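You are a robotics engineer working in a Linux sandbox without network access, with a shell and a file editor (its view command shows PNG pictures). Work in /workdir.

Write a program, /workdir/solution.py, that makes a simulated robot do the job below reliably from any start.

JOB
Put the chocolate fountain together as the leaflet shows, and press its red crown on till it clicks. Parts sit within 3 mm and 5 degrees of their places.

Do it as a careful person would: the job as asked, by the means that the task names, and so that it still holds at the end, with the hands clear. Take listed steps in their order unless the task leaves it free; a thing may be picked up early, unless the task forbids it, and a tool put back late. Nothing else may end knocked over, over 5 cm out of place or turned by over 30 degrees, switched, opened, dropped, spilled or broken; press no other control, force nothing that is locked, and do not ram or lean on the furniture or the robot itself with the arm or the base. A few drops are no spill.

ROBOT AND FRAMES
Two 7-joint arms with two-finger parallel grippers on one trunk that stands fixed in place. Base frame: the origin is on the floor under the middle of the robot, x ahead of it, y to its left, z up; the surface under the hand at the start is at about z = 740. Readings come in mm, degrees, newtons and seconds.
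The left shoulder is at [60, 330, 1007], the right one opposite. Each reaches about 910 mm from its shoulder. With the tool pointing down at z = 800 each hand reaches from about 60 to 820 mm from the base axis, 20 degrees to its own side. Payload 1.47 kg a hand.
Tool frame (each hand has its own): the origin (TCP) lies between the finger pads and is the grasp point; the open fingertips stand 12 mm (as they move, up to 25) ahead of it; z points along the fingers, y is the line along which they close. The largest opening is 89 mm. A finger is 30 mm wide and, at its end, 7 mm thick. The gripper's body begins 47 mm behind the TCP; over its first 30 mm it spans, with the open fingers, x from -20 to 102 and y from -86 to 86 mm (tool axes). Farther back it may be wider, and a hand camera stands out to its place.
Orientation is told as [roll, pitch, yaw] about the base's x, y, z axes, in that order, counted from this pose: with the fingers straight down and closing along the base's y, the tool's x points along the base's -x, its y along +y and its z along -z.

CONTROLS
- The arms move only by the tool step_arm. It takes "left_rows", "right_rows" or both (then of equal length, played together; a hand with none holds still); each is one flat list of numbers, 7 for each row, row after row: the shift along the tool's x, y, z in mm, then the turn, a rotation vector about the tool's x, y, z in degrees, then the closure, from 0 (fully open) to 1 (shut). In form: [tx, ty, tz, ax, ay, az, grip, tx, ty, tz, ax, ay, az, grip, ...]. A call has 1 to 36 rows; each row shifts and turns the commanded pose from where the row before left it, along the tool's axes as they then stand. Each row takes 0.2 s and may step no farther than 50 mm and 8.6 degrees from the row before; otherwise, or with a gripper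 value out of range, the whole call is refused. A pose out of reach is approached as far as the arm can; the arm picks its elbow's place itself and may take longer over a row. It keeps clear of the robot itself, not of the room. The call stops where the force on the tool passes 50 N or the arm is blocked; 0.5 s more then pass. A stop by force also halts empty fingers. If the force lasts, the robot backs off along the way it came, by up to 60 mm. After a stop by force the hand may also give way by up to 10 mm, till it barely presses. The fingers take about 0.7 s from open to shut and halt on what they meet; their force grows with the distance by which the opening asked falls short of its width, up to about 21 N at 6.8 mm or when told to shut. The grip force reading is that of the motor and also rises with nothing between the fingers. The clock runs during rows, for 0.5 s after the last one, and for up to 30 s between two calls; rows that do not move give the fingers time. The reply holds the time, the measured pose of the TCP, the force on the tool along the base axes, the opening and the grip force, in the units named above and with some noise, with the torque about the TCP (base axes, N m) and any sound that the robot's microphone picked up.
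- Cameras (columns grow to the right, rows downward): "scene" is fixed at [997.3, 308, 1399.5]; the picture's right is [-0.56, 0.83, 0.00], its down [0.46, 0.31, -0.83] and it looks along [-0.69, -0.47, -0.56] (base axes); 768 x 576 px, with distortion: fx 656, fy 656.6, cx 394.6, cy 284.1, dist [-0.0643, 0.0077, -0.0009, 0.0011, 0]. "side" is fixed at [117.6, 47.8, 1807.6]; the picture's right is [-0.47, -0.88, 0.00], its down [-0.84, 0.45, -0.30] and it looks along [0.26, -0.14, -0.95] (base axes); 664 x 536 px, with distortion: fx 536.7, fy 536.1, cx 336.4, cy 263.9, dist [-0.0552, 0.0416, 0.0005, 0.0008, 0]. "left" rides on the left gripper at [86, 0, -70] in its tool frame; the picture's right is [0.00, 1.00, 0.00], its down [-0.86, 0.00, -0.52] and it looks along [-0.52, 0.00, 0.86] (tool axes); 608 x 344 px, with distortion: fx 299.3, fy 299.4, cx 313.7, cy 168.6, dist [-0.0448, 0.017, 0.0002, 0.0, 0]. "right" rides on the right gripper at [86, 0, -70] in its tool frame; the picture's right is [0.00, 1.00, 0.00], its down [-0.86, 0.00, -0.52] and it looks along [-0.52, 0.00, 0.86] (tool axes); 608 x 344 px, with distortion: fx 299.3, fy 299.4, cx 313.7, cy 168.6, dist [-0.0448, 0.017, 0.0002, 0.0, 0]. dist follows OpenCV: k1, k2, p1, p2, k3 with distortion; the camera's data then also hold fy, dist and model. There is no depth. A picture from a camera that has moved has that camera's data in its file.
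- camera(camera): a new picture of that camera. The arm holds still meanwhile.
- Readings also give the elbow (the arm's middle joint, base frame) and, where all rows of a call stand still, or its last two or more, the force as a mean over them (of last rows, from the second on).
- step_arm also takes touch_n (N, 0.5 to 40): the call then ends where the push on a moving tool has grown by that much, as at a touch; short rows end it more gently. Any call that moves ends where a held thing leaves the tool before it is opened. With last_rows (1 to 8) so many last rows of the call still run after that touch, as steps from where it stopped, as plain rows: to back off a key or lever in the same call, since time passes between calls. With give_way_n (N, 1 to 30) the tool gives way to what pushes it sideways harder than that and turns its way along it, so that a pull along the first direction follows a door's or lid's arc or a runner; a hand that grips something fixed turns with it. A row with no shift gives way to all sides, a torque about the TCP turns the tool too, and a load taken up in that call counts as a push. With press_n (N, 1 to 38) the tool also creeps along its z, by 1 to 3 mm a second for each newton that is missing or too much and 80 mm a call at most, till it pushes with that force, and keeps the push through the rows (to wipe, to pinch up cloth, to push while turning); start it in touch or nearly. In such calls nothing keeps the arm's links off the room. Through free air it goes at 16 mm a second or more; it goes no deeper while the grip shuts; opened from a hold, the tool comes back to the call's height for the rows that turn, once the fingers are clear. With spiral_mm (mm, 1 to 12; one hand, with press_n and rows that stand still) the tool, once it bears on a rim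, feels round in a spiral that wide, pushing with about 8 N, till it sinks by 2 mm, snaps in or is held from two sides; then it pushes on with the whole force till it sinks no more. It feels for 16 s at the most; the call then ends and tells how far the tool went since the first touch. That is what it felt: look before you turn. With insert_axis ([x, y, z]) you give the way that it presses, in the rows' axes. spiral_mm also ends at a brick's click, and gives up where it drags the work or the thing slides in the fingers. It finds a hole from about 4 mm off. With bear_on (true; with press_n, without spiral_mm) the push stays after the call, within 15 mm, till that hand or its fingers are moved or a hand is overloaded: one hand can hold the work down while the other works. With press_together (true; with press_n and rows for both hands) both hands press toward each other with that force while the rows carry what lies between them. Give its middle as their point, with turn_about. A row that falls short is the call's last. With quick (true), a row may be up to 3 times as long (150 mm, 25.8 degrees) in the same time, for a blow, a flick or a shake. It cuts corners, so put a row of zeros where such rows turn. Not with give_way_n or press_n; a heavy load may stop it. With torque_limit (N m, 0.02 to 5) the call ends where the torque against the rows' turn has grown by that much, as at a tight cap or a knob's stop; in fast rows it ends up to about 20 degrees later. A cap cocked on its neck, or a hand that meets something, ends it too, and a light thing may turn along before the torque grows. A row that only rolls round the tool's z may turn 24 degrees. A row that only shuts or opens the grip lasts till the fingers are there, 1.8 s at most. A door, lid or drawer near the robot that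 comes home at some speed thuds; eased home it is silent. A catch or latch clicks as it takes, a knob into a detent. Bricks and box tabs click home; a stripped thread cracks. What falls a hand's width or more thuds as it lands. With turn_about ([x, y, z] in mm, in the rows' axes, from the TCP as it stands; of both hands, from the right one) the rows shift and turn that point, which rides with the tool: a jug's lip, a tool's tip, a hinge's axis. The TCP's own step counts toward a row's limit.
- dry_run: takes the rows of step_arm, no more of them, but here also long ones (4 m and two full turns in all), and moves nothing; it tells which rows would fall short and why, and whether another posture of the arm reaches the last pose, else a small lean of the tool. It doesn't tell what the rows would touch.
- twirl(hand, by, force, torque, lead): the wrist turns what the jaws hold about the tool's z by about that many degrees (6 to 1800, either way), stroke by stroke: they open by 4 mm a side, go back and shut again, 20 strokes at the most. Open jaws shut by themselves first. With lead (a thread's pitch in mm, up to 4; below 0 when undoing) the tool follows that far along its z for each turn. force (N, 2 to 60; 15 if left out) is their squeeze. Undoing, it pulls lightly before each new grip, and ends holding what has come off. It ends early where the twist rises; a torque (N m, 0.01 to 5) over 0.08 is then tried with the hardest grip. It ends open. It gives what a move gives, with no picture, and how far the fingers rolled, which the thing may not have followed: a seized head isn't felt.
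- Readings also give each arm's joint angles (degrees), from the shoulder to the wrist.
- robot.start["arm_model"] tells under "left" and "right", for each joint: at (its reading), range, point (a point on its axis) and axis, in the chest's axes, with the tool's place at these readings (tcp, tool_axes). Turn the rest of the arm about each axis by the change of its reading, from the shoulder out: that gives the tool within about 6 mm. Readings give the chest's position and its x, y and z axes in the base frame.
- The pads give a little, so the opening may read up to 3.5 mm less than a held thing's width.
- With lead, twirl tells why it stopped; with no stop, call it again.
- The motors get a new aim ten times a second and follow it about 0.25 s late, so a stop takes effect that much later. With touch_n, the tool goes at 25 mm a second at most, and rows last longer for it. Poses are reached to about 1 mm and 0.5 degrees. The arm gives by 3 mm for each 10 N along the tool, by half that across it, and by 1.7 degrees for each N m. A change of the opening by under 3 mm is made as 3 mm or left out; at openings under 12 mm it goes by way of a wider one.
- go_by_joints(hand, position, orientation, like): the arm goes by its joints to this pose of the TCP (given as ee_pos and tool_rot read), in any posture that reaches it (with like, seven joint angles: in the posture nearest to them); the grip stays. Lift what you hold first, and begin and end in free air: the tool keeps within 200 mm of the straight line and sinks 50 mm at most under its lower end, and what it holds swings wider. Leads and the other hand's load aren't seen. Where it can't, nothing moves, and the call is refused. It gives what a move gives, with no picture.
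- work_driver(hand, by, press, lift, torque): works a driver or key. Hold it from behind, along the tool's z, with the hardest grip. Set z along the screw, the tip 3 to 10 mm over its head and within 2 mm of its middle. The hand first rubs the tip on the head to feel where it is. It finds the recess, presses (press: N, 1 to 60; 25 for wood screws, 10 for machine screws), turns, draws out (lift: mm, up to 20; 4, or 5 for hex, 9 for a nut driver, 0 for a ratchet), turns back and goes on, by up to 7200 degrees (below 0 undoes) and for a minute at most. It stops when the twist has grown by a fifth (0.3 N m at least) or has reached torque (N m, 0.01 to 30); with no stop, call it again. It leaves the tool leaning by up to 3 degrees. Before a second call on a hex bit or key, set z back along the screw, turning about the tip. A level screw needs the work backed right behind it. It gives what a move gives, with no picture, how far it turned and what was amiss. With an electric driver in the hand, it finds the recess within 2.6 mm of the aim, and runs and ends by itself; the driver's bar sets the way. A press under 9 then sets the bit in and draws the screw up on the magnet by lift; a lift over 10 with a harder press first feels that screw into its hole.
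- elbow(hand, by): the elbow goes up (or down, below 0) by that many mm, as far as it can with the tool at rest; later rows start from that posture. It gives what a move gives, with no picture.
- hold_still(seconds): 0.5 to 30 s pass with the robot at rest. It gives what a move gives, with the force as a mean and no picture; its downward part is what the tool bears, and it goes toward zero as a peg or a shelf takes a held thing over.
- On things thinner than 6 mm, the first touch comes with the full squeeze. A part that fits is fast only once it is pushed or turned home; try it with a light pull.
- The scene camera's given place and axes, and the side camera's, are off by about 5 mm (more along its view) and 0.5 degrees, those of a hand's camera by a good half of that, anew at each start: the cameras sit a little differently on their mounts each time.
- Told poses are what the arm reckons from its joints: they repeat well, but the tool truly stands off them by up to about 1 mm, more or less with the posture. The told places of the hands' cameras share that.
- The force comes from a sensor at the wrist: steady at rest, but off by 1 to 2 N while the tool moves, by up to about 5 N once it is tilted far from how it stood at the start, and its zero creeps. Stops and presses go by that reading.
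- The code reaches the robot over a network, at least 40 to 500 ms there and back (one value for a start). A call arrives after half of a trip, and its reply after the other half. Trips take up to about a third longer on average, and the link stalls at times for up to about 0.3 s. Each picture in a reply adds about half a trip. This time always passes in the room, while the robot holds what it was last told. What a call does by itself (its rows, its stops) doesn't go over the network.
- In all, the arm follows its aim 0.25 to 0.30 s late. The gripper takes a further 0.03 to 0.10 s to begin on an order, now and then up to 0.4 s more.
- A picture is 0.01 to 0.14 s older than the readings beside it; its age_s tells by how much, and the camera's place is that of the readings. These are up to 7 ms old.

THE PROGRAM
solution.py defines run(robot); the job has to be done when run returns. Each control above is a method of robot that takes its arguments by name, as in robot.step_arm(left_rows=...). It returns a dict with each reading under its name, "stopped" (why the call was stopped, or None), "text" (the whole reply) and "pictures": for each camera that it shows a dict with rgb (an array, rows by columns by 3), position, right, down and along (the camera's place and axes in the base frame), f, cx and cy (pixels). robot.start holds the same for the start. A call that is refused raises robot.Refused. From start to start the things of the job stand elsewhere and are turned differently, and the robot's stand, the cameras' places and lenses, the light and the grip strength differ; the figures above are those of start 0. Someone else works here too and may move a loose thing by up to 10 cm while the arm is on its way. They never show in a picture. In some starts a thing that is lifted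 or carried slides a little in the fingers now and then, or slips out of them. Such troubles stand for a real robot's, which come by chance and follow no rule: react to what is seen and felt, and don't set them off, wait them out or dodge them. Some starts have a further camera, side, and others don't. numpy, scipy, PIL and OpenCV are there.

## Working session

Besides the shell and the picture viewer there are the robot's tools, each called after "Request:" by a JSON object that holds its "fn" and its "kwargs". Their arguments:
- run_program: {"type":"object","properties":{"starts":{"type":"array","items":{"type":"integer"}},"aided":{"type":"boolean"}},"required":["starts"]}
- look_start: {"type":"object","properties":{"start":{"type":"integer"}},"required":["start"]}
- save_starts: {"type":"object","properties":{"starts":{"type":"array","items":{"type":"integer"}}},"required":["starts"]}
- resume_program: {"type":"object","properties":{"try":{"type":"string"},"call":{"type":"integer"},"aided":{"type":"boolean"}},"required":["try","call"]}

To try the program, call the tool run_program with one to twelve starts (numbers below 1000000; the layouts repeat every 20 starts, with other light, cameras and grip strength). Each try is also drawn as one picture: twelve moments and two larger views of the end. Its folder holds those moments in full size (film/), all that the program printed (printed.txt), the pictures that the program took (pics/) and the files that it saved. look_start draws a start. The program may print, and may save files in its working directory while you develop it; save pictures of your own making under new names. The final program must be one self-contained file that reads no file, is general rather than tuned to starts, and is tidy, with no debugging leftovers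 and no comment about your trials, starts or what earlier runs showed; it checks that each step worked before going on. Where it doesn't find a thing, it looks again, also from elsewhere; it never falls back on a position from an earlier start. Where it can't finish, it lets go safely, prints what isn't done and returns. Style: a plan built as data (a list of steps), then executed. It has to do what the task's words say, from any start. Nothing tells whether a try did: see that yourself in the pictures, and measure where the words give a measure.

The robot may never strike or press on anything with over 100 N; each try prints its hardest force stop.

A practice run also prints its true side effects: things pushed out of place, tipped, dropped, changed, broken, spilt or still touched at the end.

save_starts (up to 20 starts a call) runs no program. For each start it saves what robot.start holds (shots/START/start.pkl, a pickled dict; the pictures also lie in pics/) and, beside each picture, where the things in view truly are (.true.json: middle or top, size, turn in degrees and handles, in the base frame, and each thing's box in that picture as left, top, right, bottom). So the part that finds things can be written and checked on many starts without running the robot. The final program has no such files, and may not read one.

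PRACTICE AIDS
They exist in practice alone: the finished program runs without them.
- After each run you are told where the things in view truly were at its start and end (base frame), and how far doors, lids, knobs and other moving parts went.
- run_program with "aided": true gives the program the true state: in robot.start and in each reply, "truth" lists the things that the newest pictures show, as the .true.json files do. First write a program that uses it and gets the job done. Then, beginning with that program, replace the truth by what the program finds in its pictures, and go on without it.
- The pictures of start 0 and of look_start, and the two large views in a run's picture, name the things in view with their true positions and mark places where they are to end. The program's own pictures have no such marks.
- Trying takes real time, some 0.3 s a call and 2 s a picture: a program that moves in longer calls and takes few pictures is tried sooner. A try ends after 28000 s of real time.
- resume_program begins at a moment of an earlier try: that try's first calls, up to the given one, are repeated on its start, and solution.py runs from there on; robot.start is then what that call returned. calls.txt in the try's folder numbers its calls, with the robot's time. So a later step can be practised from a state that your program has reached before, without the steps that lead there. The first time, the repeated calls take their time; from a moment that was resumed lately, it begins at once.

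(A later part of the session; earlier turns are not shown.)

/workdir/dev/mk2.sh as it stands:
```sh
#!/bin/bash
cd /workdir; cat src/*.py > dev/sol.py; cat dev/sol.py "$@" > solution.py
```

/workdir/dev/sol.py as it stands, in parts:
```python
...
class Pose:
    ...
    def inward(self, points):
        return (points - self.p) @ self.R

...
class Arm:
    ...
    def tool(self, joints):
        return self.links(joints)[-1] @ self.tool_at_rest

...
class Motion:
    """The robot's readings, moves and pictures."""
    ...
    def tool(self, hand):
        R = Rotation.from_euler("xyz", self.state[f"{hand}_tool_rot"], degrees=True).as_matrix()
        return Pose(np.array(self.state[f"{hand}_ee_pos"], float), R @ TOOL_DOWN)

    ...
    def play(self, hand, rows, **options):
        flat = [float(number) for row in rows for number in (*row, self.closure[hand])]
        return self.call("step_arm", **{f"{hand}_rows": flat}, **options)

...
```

```bash
cd /workdir && cat src/j_work.py
```

```text
# ---------------------------------------------------------------------------------------------------- assembling

HOVER = 100.0
LIFT = 70.0
ABOVE = 22.0
NEAR_AXIS = 60.0
PECKS = ring(0.8 * np.sqrt(np.arange(16)), 0, 2.4 * np.arange(16))
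PRESSES = (12, 18, 26, 34)
TOLERANCE = 3.0
LEAN_TOLERANCE = 5.0
ATTEMPTS = 8


class Assembler(Sight):
    """Carries out the steps of the plan. hand, grasp: those of the step under way; origin: where its part stood."""

    def __init__(self, robot):
        super().__init__(robot)
        self.hand, self.grasp, self.origin = HANDS[0], None, None
        self.pressed = set()

    def note(self, *words):
        pass

    def on_axis(self, height):
        return np.array([*self.stack[0].pose.p[:2], TABLE_Z + height])

    def off_axis(self, point):
        return length((point - self.on_axis(0))[:2])

    def above(self, step, height):
        """The point at that height on the axis of the part that takes the step's part."""
        return np.array([*self.bodies[step.onto].pose.p[:2], TABLE_Z + height])

    @property
    def summit(self):
        """The height of the fountain so far."""
        return max(body.top[2] for body in self.stack) - TABLE_Z

    @property
    def held(self):
        """The pose of the part in the fingers."""
        return self.tool(self.hand) @ self.load[self.hand].pose

    @property
    def height(self):
        return self.held.p[2] - TABLE_Z

    @staticmethod
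    def tools_for(held, point, axis=UP):
        """The tool's poses, one for each bearing, in which the held part has its bottom at the point."""
        return Pose(np.tile(point, (len(BEARINGS), 1)), aligning(UP, axis) @ about_vertical(BEARINGS)) @ held.inverse()

    def picking(self, hand, step, grasp, avoid=None):
        pose = self.bodies[step.part].pose
        grips = self.tools_for(step.held(grasp), pose.p, pose.axis)
        track = [grips.shifted(-HOVER * grips.axis), grips, grips.shifted(LIFT * UP)]
        ignore = [step.part, "peg"] + [body.name for body in self.stack if pose.p[2] > TABLE_Z + 50]
        return self.room.postures(hand, track, hand_balls(step.opening), ignore, avoid=avoid), track[0]

    def placing(self, hand, step, grasp, held, avoid=None):
        heights = (self.summit + ABOVE, step.seat + grasp.short)
        track = [self.tools_for(held, self.on_axis(height)) for height in heights]
        ignore = [step.part] + [body.name for body in self.stack]
        return self.room.postures(hand, track, hand_balls(step.opening), ignore, avoid=avoid), track[0]

    def choose(self, step):
        """The hand and grasp that suit both ends of the way best, and the arm's postures there."""
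        best, across = (np.inf,), self.bodies[step.part].pose.p[1] - self.stack[0].pose.p[1]
        for grasp in step.grasps:
            for hand, arm in self.room.arms.items():
                cost = grasp.cost + max(-arm.side * across, 0) / 8
                picks = self.picking(hand, step, grasp, [])[0] if cost < best[0] else []
                places = self.placing(hand, step, grasp, step.held(grasp), [])[0] if picks else []
                if places and cost + picks[0][0] + places[0][0] < best[0]:
                    best = cost + picks[0][0] + places[0][0], hand, grasp, np.vstack([picks[0][2], places[0][2]])
        if len(best) == 1:
            raise Setback(f"no hand can bring the {step.part} to the fountain")
        return best[1:]

    def stand_by(self, avoid):
        """Puts the idle hand where it sees the fountain and is out of the other's way."""
        room, hand, point = self.room, other_hand(self.hand), self.on_axis(140)
        sight = (self.tool(hand) @ CAMERA).inward(point)
        clear = room.gaps(hand, room.joints[hand][None], self.tool_balls(hand), avoid=avoid)[0]
        if clear.min() < 10 or length(sight[:2]) > 0.25 * sight[2] or not 300 < sight[2] < 520:
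            self.look_at(hand, point, 380, -room.arms[hand].side * 80, 30, np.vstack([avoid, room.joints[self.hand]]))

    def pick(self, step):
        hand, body = self.hand, self.bodies[step.part]
        self.grip(hand, step.opening)
        which = self.travel(hand, *self.picking(hand, step, self.grasp))
        for back, options in ((25, {"touch_n": 8}), (0, {"stride": 4, "touch_n": 5}), (None, None)):
            view = self.look(hand)
            if not self.confirm([view], self.together(step.part)):
                self.lost.add(step.part)
            self.check_table(view)
            if self.lost:
                raise Setback(f"the {min(self.lost)} isn't where it was")
            goal = self.tools_for(step.held(self.grasp), body.pose.p, body.pose.axis)[which]
            if back is not None and self.move(hand, goal.shifted(-back * goal.axis), **options):
                self.lost.add(step.part)
                raise Setback(f"the hand met something on its way to the {step.part}")
        self.note("at grip", goal.p - self.tool(hand).p)
        if length(goal.p - self.tool(hand).p) > 1.0:
            self.move(hand, goal, 2, touch_n=5)
        self.grip(hand, 0)
        self.note("closed", self.opening(hand), self.force(hand))
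        if abs(self.opening(hand) - step.width) > 3.5:
            self.lost.add(step.part)
            raise Setback(f"the fingers didn't get the {step.part}")
        if self.off_axis(body.pose.p) > NEAR_AXIS:
            self.origin = body.pose.p
        pose, self.clicks = self.tool(hand).inverse() @ self.bodies.pop(step.part).pose, 0
        self.load[hand] = Body(step.part, Pose(pose.p * [1, 0, 1], pose.R))
        self.rise()
        self.see_load(step, [self.look(hand)])

    def rise(self):
        """Lifts the hand clear of the table's things, and what it holds off the fountain."""
        tool, height = self.tool(self.hand), LIFT
        if self.off_axis(tool.p) < NEAR_AXIS:
            lowest = self.held.p[2] if self.load[self.hand] else tool.p[2] - 35
            height = max(TABLE_Z + self.summit + ABOVE - lowest, 30 if self.load[self.hand] else LIFT)
        for _ in range(2):
            if not self.move(self.hand, tool.shifted(height * UP), 8):
                break

    def holds(self, step):
        return self.load[self.hand] is not None and abs(self.opening(self.hand) - step.width) < 5

    def check_held(self, step):
        if not self.holds(step):
            raise Setback(f"the {step.part} has left the fingers")

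    def look_around(self):
        """Pictures from the working hand and, from two sides, of the fountain."""
        return [self.look(camera) for camera in (self.hand, other_hand(self.hand), "scene")]

    def find_stack(self, views):
        """Corrects where the stack stands by a fine search, which the double edges of rims can't mislead."""
        shifts = grid(span(7, 0.7), span(7, 0.7), [0])
        for part in self.stack:
            part.pose = Pose(self.on_axis(part.pose.p[2] - TABLE_Z), part.pose.R)
        scores = self.score(views, self.stack, shifts) - 0.002 * length(shifts)
        self.note("find stack", scores.max(), shifts[scores.argmax()])
        if scores.max() < LIKELY:
            self.lost.add("base")
            raise Setback("the fountain isn't where it was")
        for part in self.stack:
            part.pose = part.pose.shifted(shifts[scores.argmax()])

    def fit_with_stack(self, views, body, its_freedom, free_views):
        """Measures a part and the stack together, so that the cameras' own errors cancel."""
        freedoms = [its_freedom, freedom(self.stack, [2, 2, 0, 0, 0, 0])]
        freedoms += [freedom([part], [0.4, 0.4, 0, 0, 0, 0]) for part in self.stack[1:]]
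        fit(list(product(views, [body, *self.stack])), freedoms, self.others([body]), free_views,
            reaches=(3, 2, 2, 1.5, 1.5, 1.5))

    def see_load(self, step, views):
        """Measures how the part sits in the fingers and, given more views than the hand's own, the stack."""
        self.check_held(step)
        load, tool = self.load[self.hand], views[0].tool
        pads = tool.shifted(10 * tool.axis)
        level, down = grid(span(8, 1.0), span(14, 1.0)).T
        slides = np.outer(level, unit(np.cross(tool.R[:, 1], UP))) - np.outer(down, UP)
        best = (-np.inf,)
        for pivot in span(step.sway, 3.0):
            pose = pads @ Pose(np.zeros(3), turn([0, pivot, 0])) @ pads.inverse() @ tool @ load.pose
            score = self.score(views, [Body(load.name, pose)], slides)
            score -= 0.01 * np.abs(level) + 0.005 * (np.abs(down) + abs(pivot))
            best = max(best, (score.max(), pose.shifted(slides[score.argmax()])), key=lambda pair: pair[0])
        body = Body(load.name, best[1])
        in_fingers = [body], pads, [2, 0.15, 2, 0.3, step.sway / 5, 0.3]
        fit([(views[0], body)], [in_fingers], self.others([body]))
        self.note("slide", load.name, body.pose.p - self.held.p)
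        load.pose = tool.inverse() @ body.pose
        if views[1:]:
            self.find_stack(views)
            self.fit_with_stack(views, body, in_fingers, views[1:])
            load.pose = tool.inverse() @ body.pose
            self.note("stack", step.onto, self.bodies[step.onto].pose.p, [view.offset for view in views[1:]])
        self.note("load", load.name, best[0], body.pose.lean)

    def bring(self, point, stride=1.5, touch_n=4):
        """Moves the held part's bottom to the point, upright; returns why it was stopped, if it was."""
        R = self.tool(self.hand).R
        if self.held.lean > 0.45:
            R = aligning(self.held.axis, UP) @ R
        return self.move(self.hand, Pose(point - R @ self.load[self.hand].pose.p, R), stride, touch_n=touch_n)

    def sink(self, step, point):
        """Lets the held part down to the point; tells whether it got there without a touch."""
        while self.held.p[2] > point[2] + 1.5:
            stopped = self.bring(point + max(self.held.p[2] - point[2] - 50, 0) * UP)
            self.check_held(step)
            if stopped:
                return False
        return True

    def aim(self, point):
        """Each move ends a little off by chance, so it is repeated till the part is close to the point."""
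        for _ in range(7):
            if length((self.held.p - point) * [1, 1, 0.2]) < 0.45 and self.held.lean < 0.7:
                return
            self.bring(point, 3)

    def push(self, force, **options):
        down = self.tool(self.hand).R.T @ -UP
        return self.play(self.hand, np.zeros((2, 6)), press_n=force, insert_axis=down.tolist(), **options)

    def is_down(self, step, depth):
        """Whether the part has got to the depth; if the hand hasn't, the part may have slid in the fingers."""
        if self.height > depth + 2.5:
            self.see_load(step, self.look_around())
        self.note("lower", self.held.p - self.above(step, depth), self.force(self.hand))
        return self.height < depth + 2.5

    def lower(self, step, depth):
        """Lets the part down to the depth. Where it catches, the hand feels for the way, or tries a little aside."""
        gate = step.fit + 4
        if gate < self.summit - 15:
            self.aim(self.above(step, self.summit + 6))
            self.sink(step, self.above(step, gate + 3))
            self.see_load(step, self.look_around())
        for peck in PECKS:
            self.aim(self.above(step, gate) + peck)
            caught = not self.sink(step, self.above(step, depth - 2) + peck)
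            if self.is_down(step, depth):
                return
            if caught and step.spiral and self.held.lean < 4:
                self.push(6, spiral_mm=step.spiral)
                self.note("spiral", (self.state["stopped"] or "")[30:70])
                self.sink(step, self.held.p + (depth - 2 - self.height) * UP)
                if self.is_down(step, depth):
                    return
            gate = self.height + 3
            self.move(self.hand, self.tool(self.hand).shifted(3 * UP))
        raise Setback(f"the {step.part} won't go down")

    def release(self, step):
        pose = self.held
        self.grip(self.hand, step.opening)
        self.load[self.hand], self.bodies[step.part] = None, Body(step.part, pose)
        self.rise()

    def inspect(self, step):
        """Measures where the part has come to rest; it is one of the stack if that is its seat."""
        body, views = self.bodies[step.part], self.look_around()
        self.stack[:] = [part for part in self.stack if part is not body]
        self.find_stack(views)
        body.pose = Pose(self.on_axis(step.seat), aligning(body.pose.axis, UP) @ body.pose.R)
        heights = np.outer(np.arange(-3, self.summit - step.seat + 3), UP)
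        body.pose = body.pose.shifted(heights[np.argmax(self.score(views, [body], heights) - 0.001 * heights[:, 2])])
        self.fit_with_stack(views, body, freedom([body], [2, 2, 3, 2, 2, 0]), views)
        self.note("seated", step.part, body.pose.p - self.on_axis(step.seat), body.pose.lean, self.score(views, [body])[0])
        if self.score(views, [body])[0] < LIKELY:
            self.lost.add(step.part)
            raise Setback(f"the {step.part} isn't on the fountain")
        if length(body.pose.p - self.above(step, step.seat + step.proud)) > TOLERANCE or body.pose.lean > LEAN_TOLERANCE:
            raise Setback(f"the {step.part} doesn't sit right")
        body.pose = Pose(self.on_axis(step.seat), aligning(body.pose.axis, UP) @ body.pose.R)
        self.stack.append(body)

    def place(self, step):
        if not self.holds(step):
            self.hand, self.grasp, postures = self.choose(step)
            self.note("choose", step.part, self.hand, self.grasp.tilt)
            self.stand_by(postures)
            self.pick(step)
        self.travel(self.hand, *self.placing(self.hand, step, self.grasp, self.load[self.hand].pose))
        self.see_load(step, self.look_around())
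        self.lower(step, step.seat + step.proud + self.grasp.short)
        if self.off_axis(self.held.p) > 1:
            self.bring(self.on_axis(self.height + 0.5), 1, 3)
        self.release(step)
        self.inspect(step)

    def press(self, step):
        """Presses on the part's rim with the fingertips, harder each time, till it clicks."""
        hand, held = self.hand, step.held(self.grasp)
        self.grip(hand, step.width)
        which = self.travel(hand, *self.placing(hand, step, self.grasp, held))
        self.find_stack(self.look_around())
        self.move(hand, self.tools_for(held, self.on_axis(step.seat + 10))[which], 6, touch_n=4)
        self.move(hand, self.tools_for(held, self.on_axis(step.seat - 2))[which], 2, touch_n=3)
        for force in PRESSES:
            if not self.clicks:
                self.push(force)
            self.note("press", force, (self.tool(hand) @ held).p - self.on_axis(step.seat), self.force(hand), self.clicks)
        self.rise()
        self.inspect(step)
        if not self.clicks:
            raise Setback(f"the {step.part} didn't click")
        self.pressed.add(step.part)

    def set_down(self, step):
        """Puts the held part back where it stood."""
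        hand = self.hand
        track = [self.tools_for(self.load[hand].pose, self.origin + height * UP) for height in (LIFT, 0)]
        self.travel(hand, self.room.postures(hand, track, hand_balls(step.opening), ["peg"]), track[0])
        for peck in PECKS:
            self.bring(self.origin + peck + 20 * UP, 4, 8)
            self.bring(self.origin + peck - 8 * UP)
            if not self.holds(step) or self.held.p[2] < self.origin[2] + 8:
                break
        self.release(step)

    def recover(self, step):
        """Gets the hand clear after a setback. A part that it still holds is put back, to be gripped afresh."""
        self.play(self.hand, np.zeros((3, 6)))
        if self.holds(step):
            self.rise()
            if not self.lost:
                self.set_down(step)
        elif self.load[self.hand]:
            self.note("slipped", step.part, self.held.p)
            self.release(step)
            if self.off_axis(self.bodies[step.part].pose.p) < NEAR_AXIS:
                self.inspect(step)
            else:
                self.lost.add(step.part)
        else:
            self.grip(self.hand, step.opening)
            self.rise()

    def is_done(self, step):
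        return self.bodies.get(step.part) in self.stack and (step.action == "place" or step.part in self.pressed)

    def pending(self, plan):
        return [step for step in plan if not self.is_done(step)]

    def carry_out(self, plan):
        """Works at the first step that isn't done, till none is left."""
        actions, attempts = {"place": self.place, "press": self.press}, dict.fromkeys(plan, 0)
        while self.pending(plan):
            step = self.pending(plan)[0]
            attempts[step] += 1
            if attempts[step] > ATTEMPTS:
                raise Setback(f"{ATTEMPTS} attempts to {step.action} the {step.part} have failed")
            try:
                self.find_lost(self.hand)
                actions[step.action](step)
            except Setback as setback:
                print(f"Trying again: {setback}.")
                with suppress(Setback):
                    self.recover(step)

    def withdraw(self, plan):
        """Puts down what the hand may still hold, and takes it away from the fountain."""
        hand = self.hand
        with suppress(Setback, self.robot.Refused):
            if self.load[hand]:
                self.set_down(self.pending(plan)[0])
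            if self.stack:
                self.look_at(hand, self.on_axis(140), 380, self.room.arms[hand].side * -80, 30)
```

```bash
cd /workdir && ls runs | tail -20; cat dev/n.sh; grep -n "" runs/023_start42/notes.txt | awk -F: '{ $1=""; print }' | awk '$1+0>=280 && $1+0<=440' | cut -c1-170 | head -150
```

```text
018_start25
018_start29
018_start30
019_start33
019_start34
019_start35
019_start36
019_start38
019_start39
020_start39
021_start39
022_start39
023_start41
023_start42
023_start43
023_start44
023_start45
023_start46
023_start48
023_start49
#!/bin/bash
# notes of a run between call numbers, filtered
grep -v ' survey \| check ' /workdir/runs/$1/notes.txt | awk -v a=${2:-0} -v b=${3:-9999} '{n=$1; sub("!","",n)} n+0>=a && n+0<=b' | grep -E "${4:-.}" | cut -c1-140
 280 bring small tier by [  0.    0.  -36.3] miss [ 0.2 -0.1 35.9] lean 0.10 STOP
 283 459s slide small tier [-0.16 0.27 0.42]
 283 459s find stack 0.66 [0.00 0.00 0.00]
 283 459s stack tower [431.0 -4.0 806.0] ([-0.98 -0.00 0.92] [0.40 -0.32 0.65]) err [-0.03 -0.02]
 283 459s load small tier 0.49 0.86 err [-0.40 0.08 0.27] tilt 1
 283 459s lower [1.4 0.24 34.3] [-0.10 0.60 0.00]
 285 bring small tier by [ 0.6  0.4 -0.1] miss [0.1 0.1 0.1] lean 0.31 
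 286 bring small tier by [ -0.1  -0.1 -39.4] miss [ 0.4  0.5 36.4] lean 0.21 STOP
 289 464s slide small tier [-0.01 -0.06 0.04]
 289 464s find stack 0.66 [0.00 0.00 0.00]
 289 464s stack tower [431.2 -4.0 806.0] ([-0.82 0.15 0.97] [0.66 -0.19 0.80]) err [0.23 0.00]
 289 464s load small tier 0.53 0.28 err [0.16 -0.43 0.37] tilt 0
 289 464s lower [0.98 1.5 34.4] [0.40 0.50 0.40]
 290 483s spiral 
 291 bring small tier by [  0.    0.  -36.3] miss [-0.3 -0.1 36.3] lean 0.31 STOP
 294 485s slide small tier [-0.09 -0.12 0.00]
 294 485s find stack 0.67 [0.00 0.00 0.00]
 294 485s stack tower [431.4 -3.7 806.0] ([-0.70 0.17 0.94] [0.75 -0.14 0.85]) err [-0.63 0.29]
 294 485s load small tier 0.53 0.14 err [-0.13 -0.44 0.28] tilt 0
 294 485s lower [0.51 1.3 34.3] [-0.20 0.50 0.60]
 296 bring small tier by [-1.2 -1.5 -0.1] miss [-0.5 -0.8 -0.1] lean 0.06 
 297 bring small tier by [0.5 0.8 0.1] miss [ 0.7  0.3 -0.1] lean 0.06 
 298 bring small tier by [-0.7 -0.3  0.1] miss [-0.2  0.5  0.7] lean 0.06 
 299 bring small tier by [ 0.2 -0.5 -0.7] miss [-0.3 -0.6 -0.8] lean 0.06 
 300 bring small tier by [0.3 0.6 0.8] miss [0.6 0.3 0.2] lean 0.06 
 301 bring small tier by [-0.6 -0.3 -0.2] miss [-0.3  0.3  0.2] lean 0.06 
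 302 bring small tier by [ 0.3 -0.3 -0.2] miss [ 0.5 -1.  -0.1] lean 0.06 
 303 bring small tier by [ -0.5   1.  -39.2] miss [ 0.5 -0.9 36.4] lean 0.06 STOP
 306 495s slide small tier [-0.05 -0.01 -0.13]
 306 495s find stack 0.66 [0.00 0.00 0.00]
 306 495s stack tower [431.6 -3.4 806.0] ([-0.69 -0.12 0.84] [0.54 -0.36 0.66]) err [-0.41 0.58]
 306 495s load small tier 0.52 0.24 err [0.25 -0.81 0.28] tilt 0
 306 495s lower [-1.3 -1.4 34.3] [-0.20 0.20 0.40]
 307 514s spiral  it sank and bears again, or is held fro
 308 bring small tier by [ 0.   0.  -2.2] miss [0.5 0.1 2.5] lean 1.05 STOP
 308 515s lower [0.75 0.45 0.46] [-0.60 0.30 -0.20]
 309 bring small tier by [-1.  -0.4  0.5] miss [-0.   0.5 -0.3] lean 0.28 
 314 520s find stack 0.69 [0.70 0.70 0.00]
 314 520s seated small tier [0.07 0.11 0.12] 0.19 0.57 TRUE [0.00 0.00] 178.0 tilt 0
 314 520s choose crown right 0
 318 526s confirm crown [613.0 -221.3 740.0] 0.68 err [-1.0 -0.26]
 318 526s check crown [613.0 -221.3 740.0] 0.60 206.7 err [-1.0 -0.26]
 320 530s confirm crown [612.8 -221.8 740.0] 0.66 err [-1.2 -0.84]
 320 530s check crown [612.8 -221.8 740.0] 0.58 143.0 err [-1.2 -0.84]
 320 530s check guide [533.6 -196.2 740.0] 0.49 122.7 err [0.61 -0.22]
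 322 533s confirm crown [613.0 -221.3 740.0] 0.66 err [-1.0 -0.31]
 322 533s check crown [613.0 -221.3 740.0] 0.58 125.3 err [-1.0 -0.31]
 322 533s check guide [533.6 -196.2 740.0] 0.49 100.7 err [0.61 -0.22]
 322 533s at grip [0.69 -0.11 -0.19]
 323 534s closed 55.6 [-0.10 0.30 0.20]
 325 537s slide crown [-0.23 -0.02 1.6]
 325 537s load crown 0.67 0.34 err [-1.9 -0.15 2.2] tilt 0
 330 540s slide crown [-0.11 -0.19 0.14]
 330 540s find stack 0.66 [0.00 0.00 0.00]
 330 540s stack tower [431.3 -2.9 806.0] ([-1.1 0.55 0.89] [0.94 -0.14 1.6]) err [-0.72 0.09]
 330 540s load crown 0.54 0.45 err [-0.40 -0.08 0.56] tilt 0
 331 bring crown by [ -0.5  -0.9 -29.1] miss [ 0.2 -0.6  0.1] lean 0.32 
 332 bring crown by [-0.2  0.6 -0.1] miss [ 0.2  0.4 -0.1] lean 0.32 
 333 bring crown by [-0.2 -0.4  0.1] miss [-1.  -0.4 -0.1] lean 0.32 
 334 bring crown by [1.  0.4 0.1] miss [0.3 0.5 0.1] lean 0.32 
 335 bring crown by [-0.3 -0.5 -0.1] miss [ 0.  -0.7 -0.4] lean 0.32 
 336 bring crown by [-0.   0.7  0.4] miss [ 0.3  0.3 -0.1] lean 0.32 
 337 bring crown by [-0.3 -0.3  0.1] miss [ 0.3  0.2 -0.2] lean 0.32 
 338 bring crown by [ -0.3  -0.2 -16.8] miss [ 0.   0.4 13.3] lean 0.32 STOP
 341 552s slide crown [-0.62 -0.60 0.68]
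 341 552s find stack 0.67 [0.00 0.00 0.00]
 341 552s stack tower [431.4 -3.2 806.0] ([-1.1 0.43 1.2] [0.68 -0.30 1.2]) err [-0.59 -0.19]
 341 552s load crown 0.49 0.27 err [-0.51 -0.36 0.68] tilt 1
 341 552s lower [0.07 0.79 11.2] [-0.20 0.10 0.00]
 342 572s spiral 
 343 heard  snap
 343 bring crown by [ 0.   0.  -2.4] miss [ 0.3 -0.1  1.8] lean 0.33 STOP
 343 573s lower [0.55 1.1 -0.22] [-0.10 -0.50 0.90]
 344 bring crown by [-0.9 -1.   0.5] miss [-1.2  0.6 -1. ] lean 0.12 
 349 578s find stack 0.63 [-0.70 0.70 0.00]
 349 578s seated crown [-1.1 0.31 0.49] 0.70 0.68 TRUE [-2.0 1.0] 214.0 tilt 0
 354 582s find stack 0.65 [-1.4 0.70 0.00]
 356 588s press 12 [1.00 0.11 -0.09] [-0.50 0.30 0.80] 1
 356 588s press 18 [1.00 0.11 -0.09] [-0.50 0.30 0.80] 1
 356 588s press 26 [1.00 0.11 -0.09] [-0.50 0.30 0.80] 1
 356 588s press 34 [1.00 0.11 -0.09] [-0.50 0.30 0.80] 1
 360 590s find stack 0.63 [0.70 0.00 0.00]
 360 590s seated crown [-1.1 0.44 0.52] 0.66 0.68 TRUE [-2.0 1.0] 214.0 tilt 0
 360 590s choose guide right 0
 364 596s confirm guide [532.1 -195.9 740.0] 0.60 err [-0.92 0.10]
 364 596s check guide [532.1 -195.9 740.0] 0.52 213.6 err [-0.92 0.10]
 366 600s confirm guide [531.9 -196.9 740.0] 0.61 err [-1.1 -0.89]
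 366 600s check guide [531.9 -196.9 740.0] 0.54 147.4 err [-1.1 -0.89]
 368 602s confirm guide [532.9 -196.8 740.0] 0.56 err [-0.07 -0.77]
 368 602s check guide [532.9 -196.8 740.0] 0.48 129.9 err [-0.07 -0.77]
 368 602s at grip [0.73 0.23 -0.61]
 369 604s closed 15.6 [-0.20 0.20 0.10]
 371 607s slide guide [0.47 0.09 0.63]
 371 607s load guide 0.63 0.10 err [0.16 -0.13 0.43] tilt 0
 376 610s slide guide [-0.14 -0.01 -0.01]
 376 610s find stack 0.62 [0.00 -0.70 0.00]
 376 610s stack crown [430.6 -4.3 954.0] ([0.35 -2.1 0.34] [1.7 -1.9 1.1]) err [0.62 -2.3]
 376 610s load guide 0.45 0.10 err [-0.48 -0.11 0.65] tilt 0
 377 bring guide by [  0.1  -1.2 -17.7] miss [-0.6 -0.   0.8] lean 0.13 
 378 bring guide by [ 0.6  0.  -0.9] miss [ 0.6 -0.3 -0.1] lean 0.13 
 379 bring guide by [-0.6  0.3  0.1] miss [-0.4 -0.  -0.1] lean 0.13 
 380 bring guide by [  0.4   0.  -20.4] miss [-0.   0.4 16.9] lean 0.21 STOP
 383 616s slide guide [-1.3 -1.3 1.4]
 383 616s find stack 0.64 [-1.4 2.1 0.00]
 383 616s stack crown [429.6 -2.6 954.0] ([-0.78 0.01 0.61] [0.44 -0.10 0.72]) err [-0.40 -0.59]
 383 616s load guide 0.39 0.08 err [-1.4 -0.86 1.2] tilt 0
 383 616s lower [-0.01 -2.2 15.7] [-0.20 0.50 0.20]
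 385 bring guide by [-0.3  3.   0.2] miss [ 0.1  0.5 -0.1] lean 0.18 
 386 bring guide by [-0.1 -0.5  0.1] miss [ 0.3 -0.5 -0.1] lean 0.25 
 387 bring guide by [-0.3  0.5  0.1] miss [-0.8 -0.  -0.1] lean 0.21 
 388 bring guide by [0.8 0.  0.1] miss [0.3 0.5 0.2] lean 0.18 
 389 bring guide by [-0.3 -0.5 -0.2] miss [-0.  -0.7 -0. ] lean 0.25 
 390 bring guide by [0.  0.7 0. ] miss [ 0.1  0.4 -0.2] lean 0.18 
 391 bring guide by [ -0.1  -0.4 -20.5] miss [ 0.   1.1 17.6] lean 0.21 STOP
 394 626s slide guide [0.99 1.1 -1.1]
 394 626s find stack 0.64 [-0.70 0.00 0.00]
 394 626s stack crown [429.6 -2.9 954.0] ([-0.77 -0.09 0.63] [0.29 -0.19 0.53]) err [-0.39 -0.93]
 394 626s load guide 0.37 0.12 err [-0.04 0.00 0.23] tilt 0
 394 626s lower [0.38 3.0 14.7] [-0.10 0.40 0.30]
 396 bring guide by [-0.1 -3.5 -0.2] miss [ 0.2  0.1 -0. ] lean 0.26 
 397 bring guide by [ -0.2  -0.1 -19.7] miss [ 0.6 -0.2 16.5] lean 0.12 STOP
 400 631s slide guide [-1.1 -1.0 1.2]
 400 631s find stack 0.65 [-0.70 0.70 0.00]
 400 631s stack crown [429.5 -2.7 954.0] ([-0.82 -0.01 0.66] [0.13 -0.10 0.25]) err [-0.47 -0.73]
 400 631s load guide 0.38 0.06 err [-0.44 -1.1 0.74] tilt 0
 400 631s lower [0.06 -2.3 15.2] [-0.20 0.20 0.30]
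 402 bring guide by [ 1.2  3.6 -0.6] miss [-0.2 -0.1 -0.6] lean 0.10 
 403 bring guide by [  0.2   0.1 -19.6] miss [ 0.6  0.8 17.3] lean 0.13 STOP
 406 636s slide guide [0.68 0.73 -0.72]
 406 636s find stack 0.65 [-0.70 0.70 0.00]
 406 636s stack crown [429.6 -2.6 954.0] ([-0.74 -0.02 0.60] [0.32 -0.04 0.56]) err [-0.45 -0.63]
 406 636s load guide 0.37 0.17 err [-0.38 -0.20 0.23] tilt 0
 406 636s lower [2.0 2.5 14.7] [-0.10 0.10 0.60]
 408 bring guide by [-2.4 -2.9 -0.3] miss [0.8 0.  0.1] lean 0.29 
 409 bring guide by [-0.8 -0.  -0.1] miss [-0.7 -0.5 -1.2] lean 0.23 
 410 bring guide by [0.7 0.5 1.2] miss [-0.1 -0.6  0.9] lean 0.23 
 411 bring guide by [ 0.1  0.6 -0.9] miss [ 0.5  0.4 -0.2] lean 0.23 
 412 bring guide by [-0.5 -0.4  0.2] miss [ 0.4  0.3 -0.2] lean 0.23 
 413 bring guide by [-0.4 -0.3  0.2] miss [-0.7 -0.4 -0.3] lean 0.29 
 414 bring guide by [0.7 0.4 0.3] miss [0.3 0.4 0.7] lean 0.23 
 415 bring guide by [ -0.3  -0.4 -20.4] miss [ 0.6  0.2 16.8] lean 0.15 STOP
 418 646s slide guide [-1.3 -1.1 1.3]
 418 646s find stack 0.64 [-0.70 0.70 0.00]
 418 646s stack crown [429.6 -2.7 954.0] ([-0.74 0.07 0.63] [0.45 -0.10 0.77]) err [-0.35 -0.68]
 418 646s load guide 0.40 0.56 err [-1.5 -0.70 1.3] tilt 0
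 418 646s lower [-2.2 -0.89 15.8] [-0.10 0.20 0.70]
 420 bring guide by [ 3.9  0.1 -0.3] miss [-0.7 -0.1 -0.5] lean 0.06 
 421 bring guide by [0.7 0.1 0.5] miss [-0.3 -0.1 -0.4] lean 0.12 
 422 bring guide by [  0.3   0.1 -20.4] miss [ 1.2 -0.  18. ] lean 0.12 STOP
 425 652s slide guide [1.1 1.1 -1.3]
```

```bash
cd /workdir && cat > dev/x2.py <<'EOF'
def run(robot):
    np.set_printoptions(precision=2, suppress=True, linewidth=200)
    m=Motion(robot); h='right'
    def rep(name,f,want,n=6):
        out=[]
        for k in range(n):
            a=m.tool(h); t=m.state['clock']; f(k); b=m.tool(h)
            out.append(np.r_[a.inward(b.p)-want(k), m.state['clock']-t])
        out=np.array(out); print(name,'mean',out.mean(0),'sd',out.std(0))
    Z=lambda k:np.zeros(3)
    rep('zero',lambda k:m.play(h,np.zeros((2,6))),Z)
    rep('tiny',lambda k:m.play(h,[[0,0,0.02*(-1)**k,0,0,0]]),Z,8)
    rep('0.2',lambda k:m.play(h,[[0,0,0.2*(-1)**k,0,0,0]]),lambda k:np.array([0,0,0.2*(-1)**k]),8)
    rep('0.2x20',lambda k:m.play(h,[[0,0,0.2*(-1)**k,0,0,0]]*20),lambda k:np.array([0,0,4*(-1)**k]),8)
    rep('0.04x36',lambda k:m.play(h,[[0,0,0.04*(-1)**k,0,0,0]]*36),lambda k:np.array([0,0,1.44*(-1)**k]),6)
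    rep('5+still',lambda k:m.play(h,[[0,0,5*(-1)**k,0,0,0]]+[[0]*6]*5),lambda k:np.array([0,0,5*(-1)**k]),8)
    rep('there and back',lambda k:m.play(h,[[0,0,5,0,0,0],[0,0,-5,0,0,0]]),Z,8)
    for f in (1,2,4):
        rep(f'press {f}',lambda k:m.play(h,np.zeros((1,6)),press_n=f,insert_axis=[0,0,(-1)**k]),Z,1)
        print(m.state['stopped'])
        rep(f'press {f} back',lambda k:m.play(h,np.zeros((1,6)),press_n=f,insert_axis=[0,0,-1]),Z,1)
EOF
bash dev/mk2.sh dev/x2.py
```

```text
(no output)
```

Request:
{"fn": "run_program", "kwargs": {"starts": [0], "aided": true}}

```text
start 0: the program ran to its end; ended at 130 s after 58 calls; force stops 0; side effects: none; picture: runs/024_start0/film.png
truly, at the start (base frame, mm): fountain base middle [365.0, -89.0, 789.0], turned -93.0 degrees; fountain basin middle [281.0, 154.0, 758.0], turned 74.0 degrees; fountain auger middle [594.0, 72.0, 827.0], turned -89.0 degrees; fountain tower middle [518.0, -37.0, 820.0], turned 116.0 degrees; large fountain tier middle [315.0, -249.0, 757.0], turned -88.0 degrees; middle fountain tier middle [256.0, -432.0, 755.0], turned 87.0 degrees; small fountain tier middle [492.0, -500.0, 754.0], turned -2.0 degrees; auger guide middle [455.0, -288.0, 756.0], turned -21.0 degrees; fountain crown middle [375.0, -384.0, 755.0], turned -86.0 degrees; drying peg middle [594.0, 72.0, 752.0], turned -89.0 degrees; fountain leaflet middle [701.0, -231.0, 873.0], turned -83.0 degrees
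truly, at the end (base frame, mm): fountain base middle [365.0, -89.0, 789.0], turned -93.0 degrees; fountain basin middle [281.0, 154.0, 758.0], turned 74.0 degrees; fountain auger middle [594.0, 72.0, 827.0], turned -89.0 degrees; fountain tower middle [518.0, -37.0, 820.0], turned 116.0 degrees; large fountain tier middle [315.0, -249.0, 757.0], turned -88.0 degrees; middle fountain tier middle [256.0, -432.0, 755.0], turned 87.0 degrees; small fountain tier middle [492.0, -500.0, 754.0], turned -2.0 degrees; auger guide middle [455.0, -288.0, 756.0], turned -21.0 degrees; fountain crown middle [375.0, -384.0, 755.0], turned -86.0 degrees; drying peg middle [594.0, 72.0, 752.0], turned -89.0 degrees; fountain leaflet middle [701.0, -231.0, 873.0], turned -83.0 degrees
zero mean [ 0.02 -0.02 -0.    1.  ] sd [0.04 0.04 0.   0.  ]
tiny mean [0.  0.  0.  0.8] sd [0. 0. 0. 0.]
0.2 mean [0.  0.  0.  0.8] sd [0.  0.  0.2 0. ]
0.2x20 mean [-0.01  0.01 -0.01  4.61] sd [0.16 0.16 0.08 0.03]
0.04x36 mean [ 0.    0.02 -0.    7.8 ] sd [0.   0.04 1.44 0.  ]
5+still mean [-0.01 -0.05  0.03  1.8 ] sd [0.12 0.13 0.39 0.  ]
there and back mean [-0.02  0.01  0.    1.  ] sd [0.2  0.23 0.16 0.  ]
press 1 mean [0.  0.1 0.8 0.8] sd [0. 0. 0. 0.]
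None
press 1 back mean [ 0.1  0.2 -1.1  0.8] sd [0. 0. 0. 0.]
press 2 mean [-0.2 -0.2  0.9  0.8] sd [0. 0. 0. 0.]
None
press 2 back mean [0.  0.  0.  0.8] sd [0. 0. 0. 0.]
press 4 mean [-0.1  0.1  1.1  0.7] sd [0. 0. 0. 0.]
None
press 4 back mean [ 0.3 -0.  -1.2  0.8] sd [0. 0. 0. 0.]
```

```bash
cd /workdir && cat > dev/x2.py <<'EOF'
def run(robot):
    np.set_printoptions(precision=2, suppress=True, linewidth=200)
    m=Motion(robot); h='right'
    def rep(name,rows,n=8,**o):
        out=[]
        for k in range(n):
            r=np.array(rows,float)*(-1)**k; r=np.hstack([r,0*r])
            oo=dict(o)
            if 'press_n' in o: oo['insert_axis']=[0,0,(-1)**k]
            a=m.tool(h); t=m.state['clock']; m.play(h,r,**oo); b=m.tool(h)
            out.append(np.r_[(a.inward(b.p)-r[:,:3].sum(0))*(-1)**k, m.state['clock']-t])
        out=np.array(out); print(name,'mean',out.mean(0),'sd',out.std(0))
    S=[[0,0,0]]
    rep('x1',[[1,0,0]])
    rep('x1 touch',[[1,0,0]],touch_n=4)
    rep('x1 still',[[1,0,0]]+S*4)
    rep('z15',[[0,0,1.5]]*10)
    rep('z15 touch',[[0,0,1.5]]*10,touch_n=4)
    rep('z15 still',[[0,0,1.5]]*10+S*4)
    rep('press3 x8',S*8,6,press_n=3)
    rep('press6 x8',S*8,4,press_n=6)
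EOF
bash dev/mk2.sh dev/x2.py
```

```text
(no output)
```

Request:
{"fn": "run_program", "kwargs": {"starts": [42,0], "aided": true}}

```text
start 42: the program ran to its end; ended at 120 s after 58 calls; force stops 0; side effects: none; picture: runs/025_start42/film.png
truly, at the start (base frame, mm): fountain base middle [432.0, -3.0, 789.0], turned 8.0 degrees; fountain basin middle [418.0, 217.0, 758.0], turned -94.0 degrees; fountain auger middle [634.0, 236.0, 827.0], turned -118.0 degrees; fountain tower middle [738.0, 177.0, 820.0], turned -46.0 degrees; large fountain tier middle [405.0, -175.0, 757.0], turned -90.0 degrees; middle fountain tier middle [379.0, -327.0, 755.0], turned -74.0 degrees; small fountain tier middle [633.0, -356.0, 754.0], turned -44.0 degrees; auger guide middle [533.0, -196.0, 756.0], turned -126.0 degrees; fountain crown middle [614.0, -221.0, 755.0], turned 98.0 degrees; drying peg middle [634.0, 236.0, 752.0], turned -118.0 degrees
truly, at the end (base frame, mm): fountain base middle [432.0, -3.0, 789.0], turned 8.0 degrees; fountain basin middle [418.0, 217.0, 758.0], turned -94.0 degrees; fountain auger middle [634.0, 236.0, 827.0], turned -118.0 degrees; fountain tower middle [738.0, 177.0, 820.0], turned -46.0 degrees; large fountain tier middle [405.0, -175.0, 757.0], turned -90.0 degrees; middle fountain tier middle [379.0, -327.0, 755.0], turned -74.0 degrees; small fountain tier middle [633.0, -356.0, 754.0], turned -44.0 degrees; auger guide middle [533.0, -196.0, 756.0], turned -126.0 degrees; fountain crown middle [614.0, -221.0, 755.0], turned 98.0 degrees; drying peg middle [634.0, 236.0, 752.0], turned -118.0 degrees
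x1 mean [-0.31  0.21 -0.07  0.88] sd [0.42 0.18 0.19 0.04]
x1 touch mean [-1.   -0.01  0.    0.86] sd [0.   0.08 0.   0.05]
x1 still mean [-1.   -0.04  0.    1.68] sd [0.   0.05 0.   0.04]
z15 mean [-0.04  0.06 -0.35  2.66] sd [0.19 0.13 0.27 0.05]
z15 touch mean [-0.33  0.09 -0.25  2.69] sd [0.18 0.12 0.57 0.03]
z15 still mean [-0.16  0.07 -0.16  3.46] sd [0.11 0.13 0.51 0.05]
press3 x8 mean [-0.2   0.18 10.37  2.27] sd [0.31 0.21 0.33 0.05]
press6 x8 mean [-0.27  0.22 20.02  2.25] sd [0.2  0.08 0.36 0.05]

start 0: the program ran to its end; ended at 117 s after 58 calls; force stops 0; side effects: none; picture: runs/025_start0/film.png
truly, at the start (base frame, mm): fountain base middle [365.0, -89.0, 789.0], turned -93.0 degrees; fountain basin middle [281.0, 154.0, 758.0], turned 74.0 degrees; fountain auger middle [594.0, 72.0, 827.0], turned -89.0 degrees; fountain tower middle [518.0, -37.0, 820.0], turned 116.0 degrees; large fountain tier middle [315.0, -249.0, 757.0], turned -88.0 degrees; middle fountain tier middle [256.0, -432.0, 755.0], turned 87.0 degrees; small fountain tier middle [492.0, -500.0, 754.0], turned -2.0 degrees; auger guide middle [455.0, -288.0, 756.0], turned -21.0 degrees; fountain crown middle [375.0, -384.0, 755.0], turned -86.0 degrees; drying peg middle [594.0, 72.0, 752.0], turned -89.0 degrees; fountain leaflet middle [701.0, -231.0, 873.0], turned -83.0 degrees
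truly, at the end (base frame, mm): fountain base middle [365.0, -89.0, 789.0], turned -93.0 degrees; fountain basin middle [281.0, 154.0, 758.0], turned 74.0 degrees; fountain auger middle [594.0, 72.0, 827.0], turned -89.0 degrees; fountain tower middle [518.0, -37.0, 820.0], turned 116.0 degrees; large fountain tier middle [315.0, -249.0, 757.0], turned -88.0 degrees; middle fountain tier middle [256.0, -432.0, 755.0], turned 87.0 degrees; small fountain tier middle [492.0, -500.0, 754.0], turned -2.0 degrees; auger guide middle [455.0, -288.0, 756.0], turned -21.0 degrees; fountain crown middle [375.0, -384.0, 755.0], turned -86.0 degrees; drying peg middle [594.0, 72.0, 752.0], turned -89.0 degrees; fountain leaflet middle [701.0, -231.0, 873.0], turned -83.0 degrees
x1 mean [-0.37 -0.55 -0.06  0.8 ] sd [0.37 0.34 0.09 0.  ]
x1 touch mean [-1.   0.   0.   0.8] sd [0. 0. 0. 0.]
x1 still mean [-1.   0.   0.   1.6] sd [0. 0. 0. 0.]
z15 mean [-0.17 -0.02  0.09  2.61] sd [0.23 0.23 0.34 0.03]
z15 touch mean [-0.36 -0.1  -0.21  2.61] sd [0.2  0.19 0.37 0.03]
z15 still mean [-0.17 -0.03 -0.12  3.4 ] sd [0.11 0.21 0.39 0.  ]
press3 x8 mean [-0.07 -0.15  9.88  2.2 ] sd [0.15 0.25 0.98 0.  ]
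press6 x8 mean [-0.24 -0.02 19.93  2.18] sd [0.15 0.12 0.79 0.04]
```

```bash
cd /workdir && cat > dev/x2.py <<'EOF'
def run(robot):
    np.set_printoptions(precision=1, suppress=True, linewidth=220)
    m=Motion(robot); h='right'
    def seq(name,shifts,**o):
        a=m.tool(h); out=[]
        for s in shifts:
            m.play(h,[list(s)+[0,0,0]],**o); out.append(a.inward(m.tool(h).p))
        print(name); print(np.array(out).T)
    seq('x .3',[[.3,0,0]]*10)
    seq('x .6',[[.6,0,0]]*10)
    seq('x 1',[[1,0,0]]*8)
    seq('x +-1',[[1,0,0],[-1,0,0]]*6)
    seq('y .5',[[0,.5,0]]*10)
    seq('z 4',[[0,0,4]]*10)
    seq('z -4',[[0,0,-4]]*10)
EOF
bash dev/mk2.sh dev/x2.py
```

```text
(no output)
```

Request:
{"fn": "run_program", "kwargs": {"starts": [42]}}

```text
start 42: the program ran to its end; ended at 61 s after 70 calls; force stops 0; side effects: none; picture: runs/026_start42/film.png
truly, at the start (base frame, mm): fountain base middle [432.0, -3.0, 789.0], turned 8.0 degrees; fountain basin middle [418.0, 217.0, 758.0], turned -94.0 degrees; fountain auger middle [634.0, 236.0, 827.0], turned -118.0 degrees; fountain tower middle [738.0, 177.0, 820.0], turned -46.0 degrees; large fountain tier middle [405.0, -175.0, 757.0], turned -90.0 degrees; middle fountain tier middle [379.0, -327.0, 755.0], turned -74.0 degrees; small fountain tier middle [633.0, -356.0, 754.0], turned -44.0 degrees; auger guide middle [533.0, -196.0, 756.0], turned -126.0 degrees; fountain crown middle [614.0, -221.0, 755.0], turned 98.0 degrees; drying peg middle [634.0, 236.0, 752.0], turned -118.0 degrees
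truly, at the end (base frame, mm): fountain base middle [432.0, -3.0, 789.0], turned 8.0 degrees; fountain basin middle [418.0, 217.0, 758.0], turned -94.0 degrees; fountain auger middle [634.0, 236.0, 827.0], turned -118.0 degrees; fountain tower middle [738.0, 177.0, 820.0], turned -46.0 degrees; large fountain tier middle [405.0, -175.0, 757.0], turned -90.0 degrees; middle fountain tier middle [379.0, -327.0, 755.0], turned -74.0 degrees; small fountain tier middle [633.0, -356.0, 754.0], turned -44.0 degrees; auger guide middle [533.0, -196.0, 756.0], turned -126.0 degrees; fountain crown middle [614.0, -221.0, 755.0], turned 98.0 degrees; drying peg middle [634.0, 236.0, 752.0], turned -118.0 degrees
x .3
[[-0.   0.   0.9  0.8  0.8  1.9  1.9  2.2  2.1  3.2]
 [ 0.   0.   0.3  0.2  0.2  0.7  0.6 -0.4 -0.3 -0.2]
 [ 0.1  0.   0.2  0.3  0.3  0.1  0.2  0.1  0.2  0. ]]
x .6
[[-0.1  1.   0.9  2.   2.9  3.   4.1  4.1  5.2  5.1]
 [-0.1  0.5  0.4  0.5 -0.1 -0.1  0.  -0.1  0.4  0.4]
 [ 0.1  0.2  0.3  0.4  0.1  0.1  0.2  0.2  0.2  0.2]]
x 1
[[ 1.2  2.6  3.2  4.3  5.6  6.7  7.6  8.5]
 [-0.8 -0.3 -0.1  0.3 -0.7 -0.3  0.1  0.1]
 [ 0.1 -0.1  0.2  0.   0.  -0.1  0.   0. ]]
x +-1
[[ 1.2 -0.   1.3 -0.   1.4  0.2  1.2 -0.   1.1  0.1  1.3  0.1]
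 [-0.6  0.2 -0.5  0.1 -0.7  0.2 -0.4  0.1 -0.6  0.1 -0.6  0. ]
 [ 0.1  0.1  0.1  0.2  0.1  0.1  0.1  0.3  0.2  0.2  0.1  0.3]]
y .5
[[ 0.   0.  -0.2 -0.2 -0.7 -0.7  0.4  0.3 -0.1 -0.1]
 [ 0.   0.   1.1  1.1  2.1  2.   3.3  3.2  4.4  4.3]
 [ 0.   0.  -0.1 -0.  -0.2 -0.1  0.  -0.1 -0.3 -0.3]]
z 4
[[ 0.1 -0.  -0.4 -0.1  0.2 -0.3 -0.2  0.3 -0.2 -0.2]
 [ 0.  -0.1 -0.1  0.   0.3  0.   0.2  0.5  0.5  0.4]
 [ 4.3  7.8 11.5 16.1 19.8 24.1 28.  31.9 35.8 40.2]]
z -4
[[  0.3   0.    0.2   0.4   0.2   0.3   0.4   0.8   0.7   0.2]
 [  0.   -0.1   0.    0.1   0.1  -0.1  -0.1  -0.1  -0.2  -0.4]
 [ -4.7  -8.2 -11.8 -16.4 -20.4 -24.6 -28.8 -32.3 -36.1 -40.1]]
```

```bash
cd /workdir && cat dev/mkr.py dev/r1.py; dev/n.sh 023_start42 0 280 'load|choose|lower' | cut -c1-100
```

```text
import sys,pickle,base64,glob,subprocess
run,n,script=sys.argv[1],int(sys.argv[2]),sys.argv[3]
S=pickle.load(open(f'/workdir/runs/{run}/snaps.pkl','rb'))
snap=S[n]
subprocess.run(['bash','/workdir/dev/mk2.sh','dev/dbg.py'])
open('/workdir/solution.py','a').write(f"\nimport base64\nSNAP=pickle.loads(base64.b64decode({base64.b64encode(pickle.dumps(snap))!r}))\n"+open(script).read())
def run(robot):
    a=Debug(robot,SNAP)
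    try: a.carry_out(PLAN[:6])
    except Exception: a.say('!'+traceback.format_exc()[-600:])
    a.save()
48 99s choose basin left 0
59 118s load basin 0.51 0.12 err [-0.72 0.03 0.54] tilt 0
64 121s load basin 0.64 0.07 err [-0.53 0.17 0.42] tilt 0
70 134s lower [-0.15 -0.20 0.42] [0.00 -0.10 -0.20]
75 138s choose auger left 0
86 155s load auger 0.51 0.19 err [-0.39 0.28 0.23] tilt 0
91 159s load auger 0.37 0.10 err [-0.62 0.36 -0.21] tilt 0
110 184s lower [0.59 -0.83 -0.51] [0.20 0.30 26.3]
116 190s choose tower left 15
126 206s load tower 0.63 0.05 err [-0.17 -0.57 1.2] tilt 0
131 209s load tower 0.50 0.12 err [-0.55 0.86 -0.25] tilt 0
141 239s load tower 0.59 0.29 err [-0.11 0.13 -0.70] tilt 0
146 248s lower [0.19 -0.32 0.00] [0.10 -0.10 -2.1]
151 252s choose large tier right 45
164 272s load large tier 0.54 0.36 err [0.33 -0.28 0.17] tilt 0
169 276s load large tier 0.60 0.09 err [-0.13 -0.18 0.88] tilt 0
181 299s load large tier 0.54 0.09 err [0.37 -0.72 0.45] tilt 0
183 307s lower [1.4 -0.59 0.35] [-0.10 1.6 1.7]
189 314s choose middle tier right 0
200 332s load middle tier 0.68 0.32 err [-0.47 -0.24 0.94] tilt 0
205 336s load middle tier 0.62 0.10 err [0.31 -0.22 0.59] tilt 0
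217 354s load middle tier 0.47 0.46 err [-0.07 -0.11 0.66] tilt 0
225 366s lower [0.92 0.89 -2.1] [-0.10 -0.10 0.50]
230 371s choose small tier right 0
241 388s load small tier 0.61 0.32 err [-0.53 0.46 -0.00] tilt 0
246 392s load small tier 0.56 0.17 err [-0.43 -1.2 0.65] tilt 0
253 401s load small tier 0.54 0.31 err [0.19 -0.79 0.59] tilt 0
258 405s load small tier 0.48 4.81 err [-0.49 0.08 0.54] tilt 5
258 405s lower [-0.15 -1.2 33.6] [-0.30 0.20 0.10]
267 413s load small tier 0.53 0.22 err [-0.64 -0.40 0.29] tilt 0
267 413s lower [-0.58 0.81 34.3] [-0.20 0.60 0.60]
272 434s load small tier 0.46 1.29 err [-0.17 -0.82 0.31] tilt 1
272 434s lower [-1.5 -0.12 34.3] [-0.20 0.50 -0.30]
278 439s load small tier 0.52 0.02 err [0.09 0.00 0.26] tilt 0
278 439s lower [0.78 -1.5 34.3] [0.10 0.30 0.50]
```

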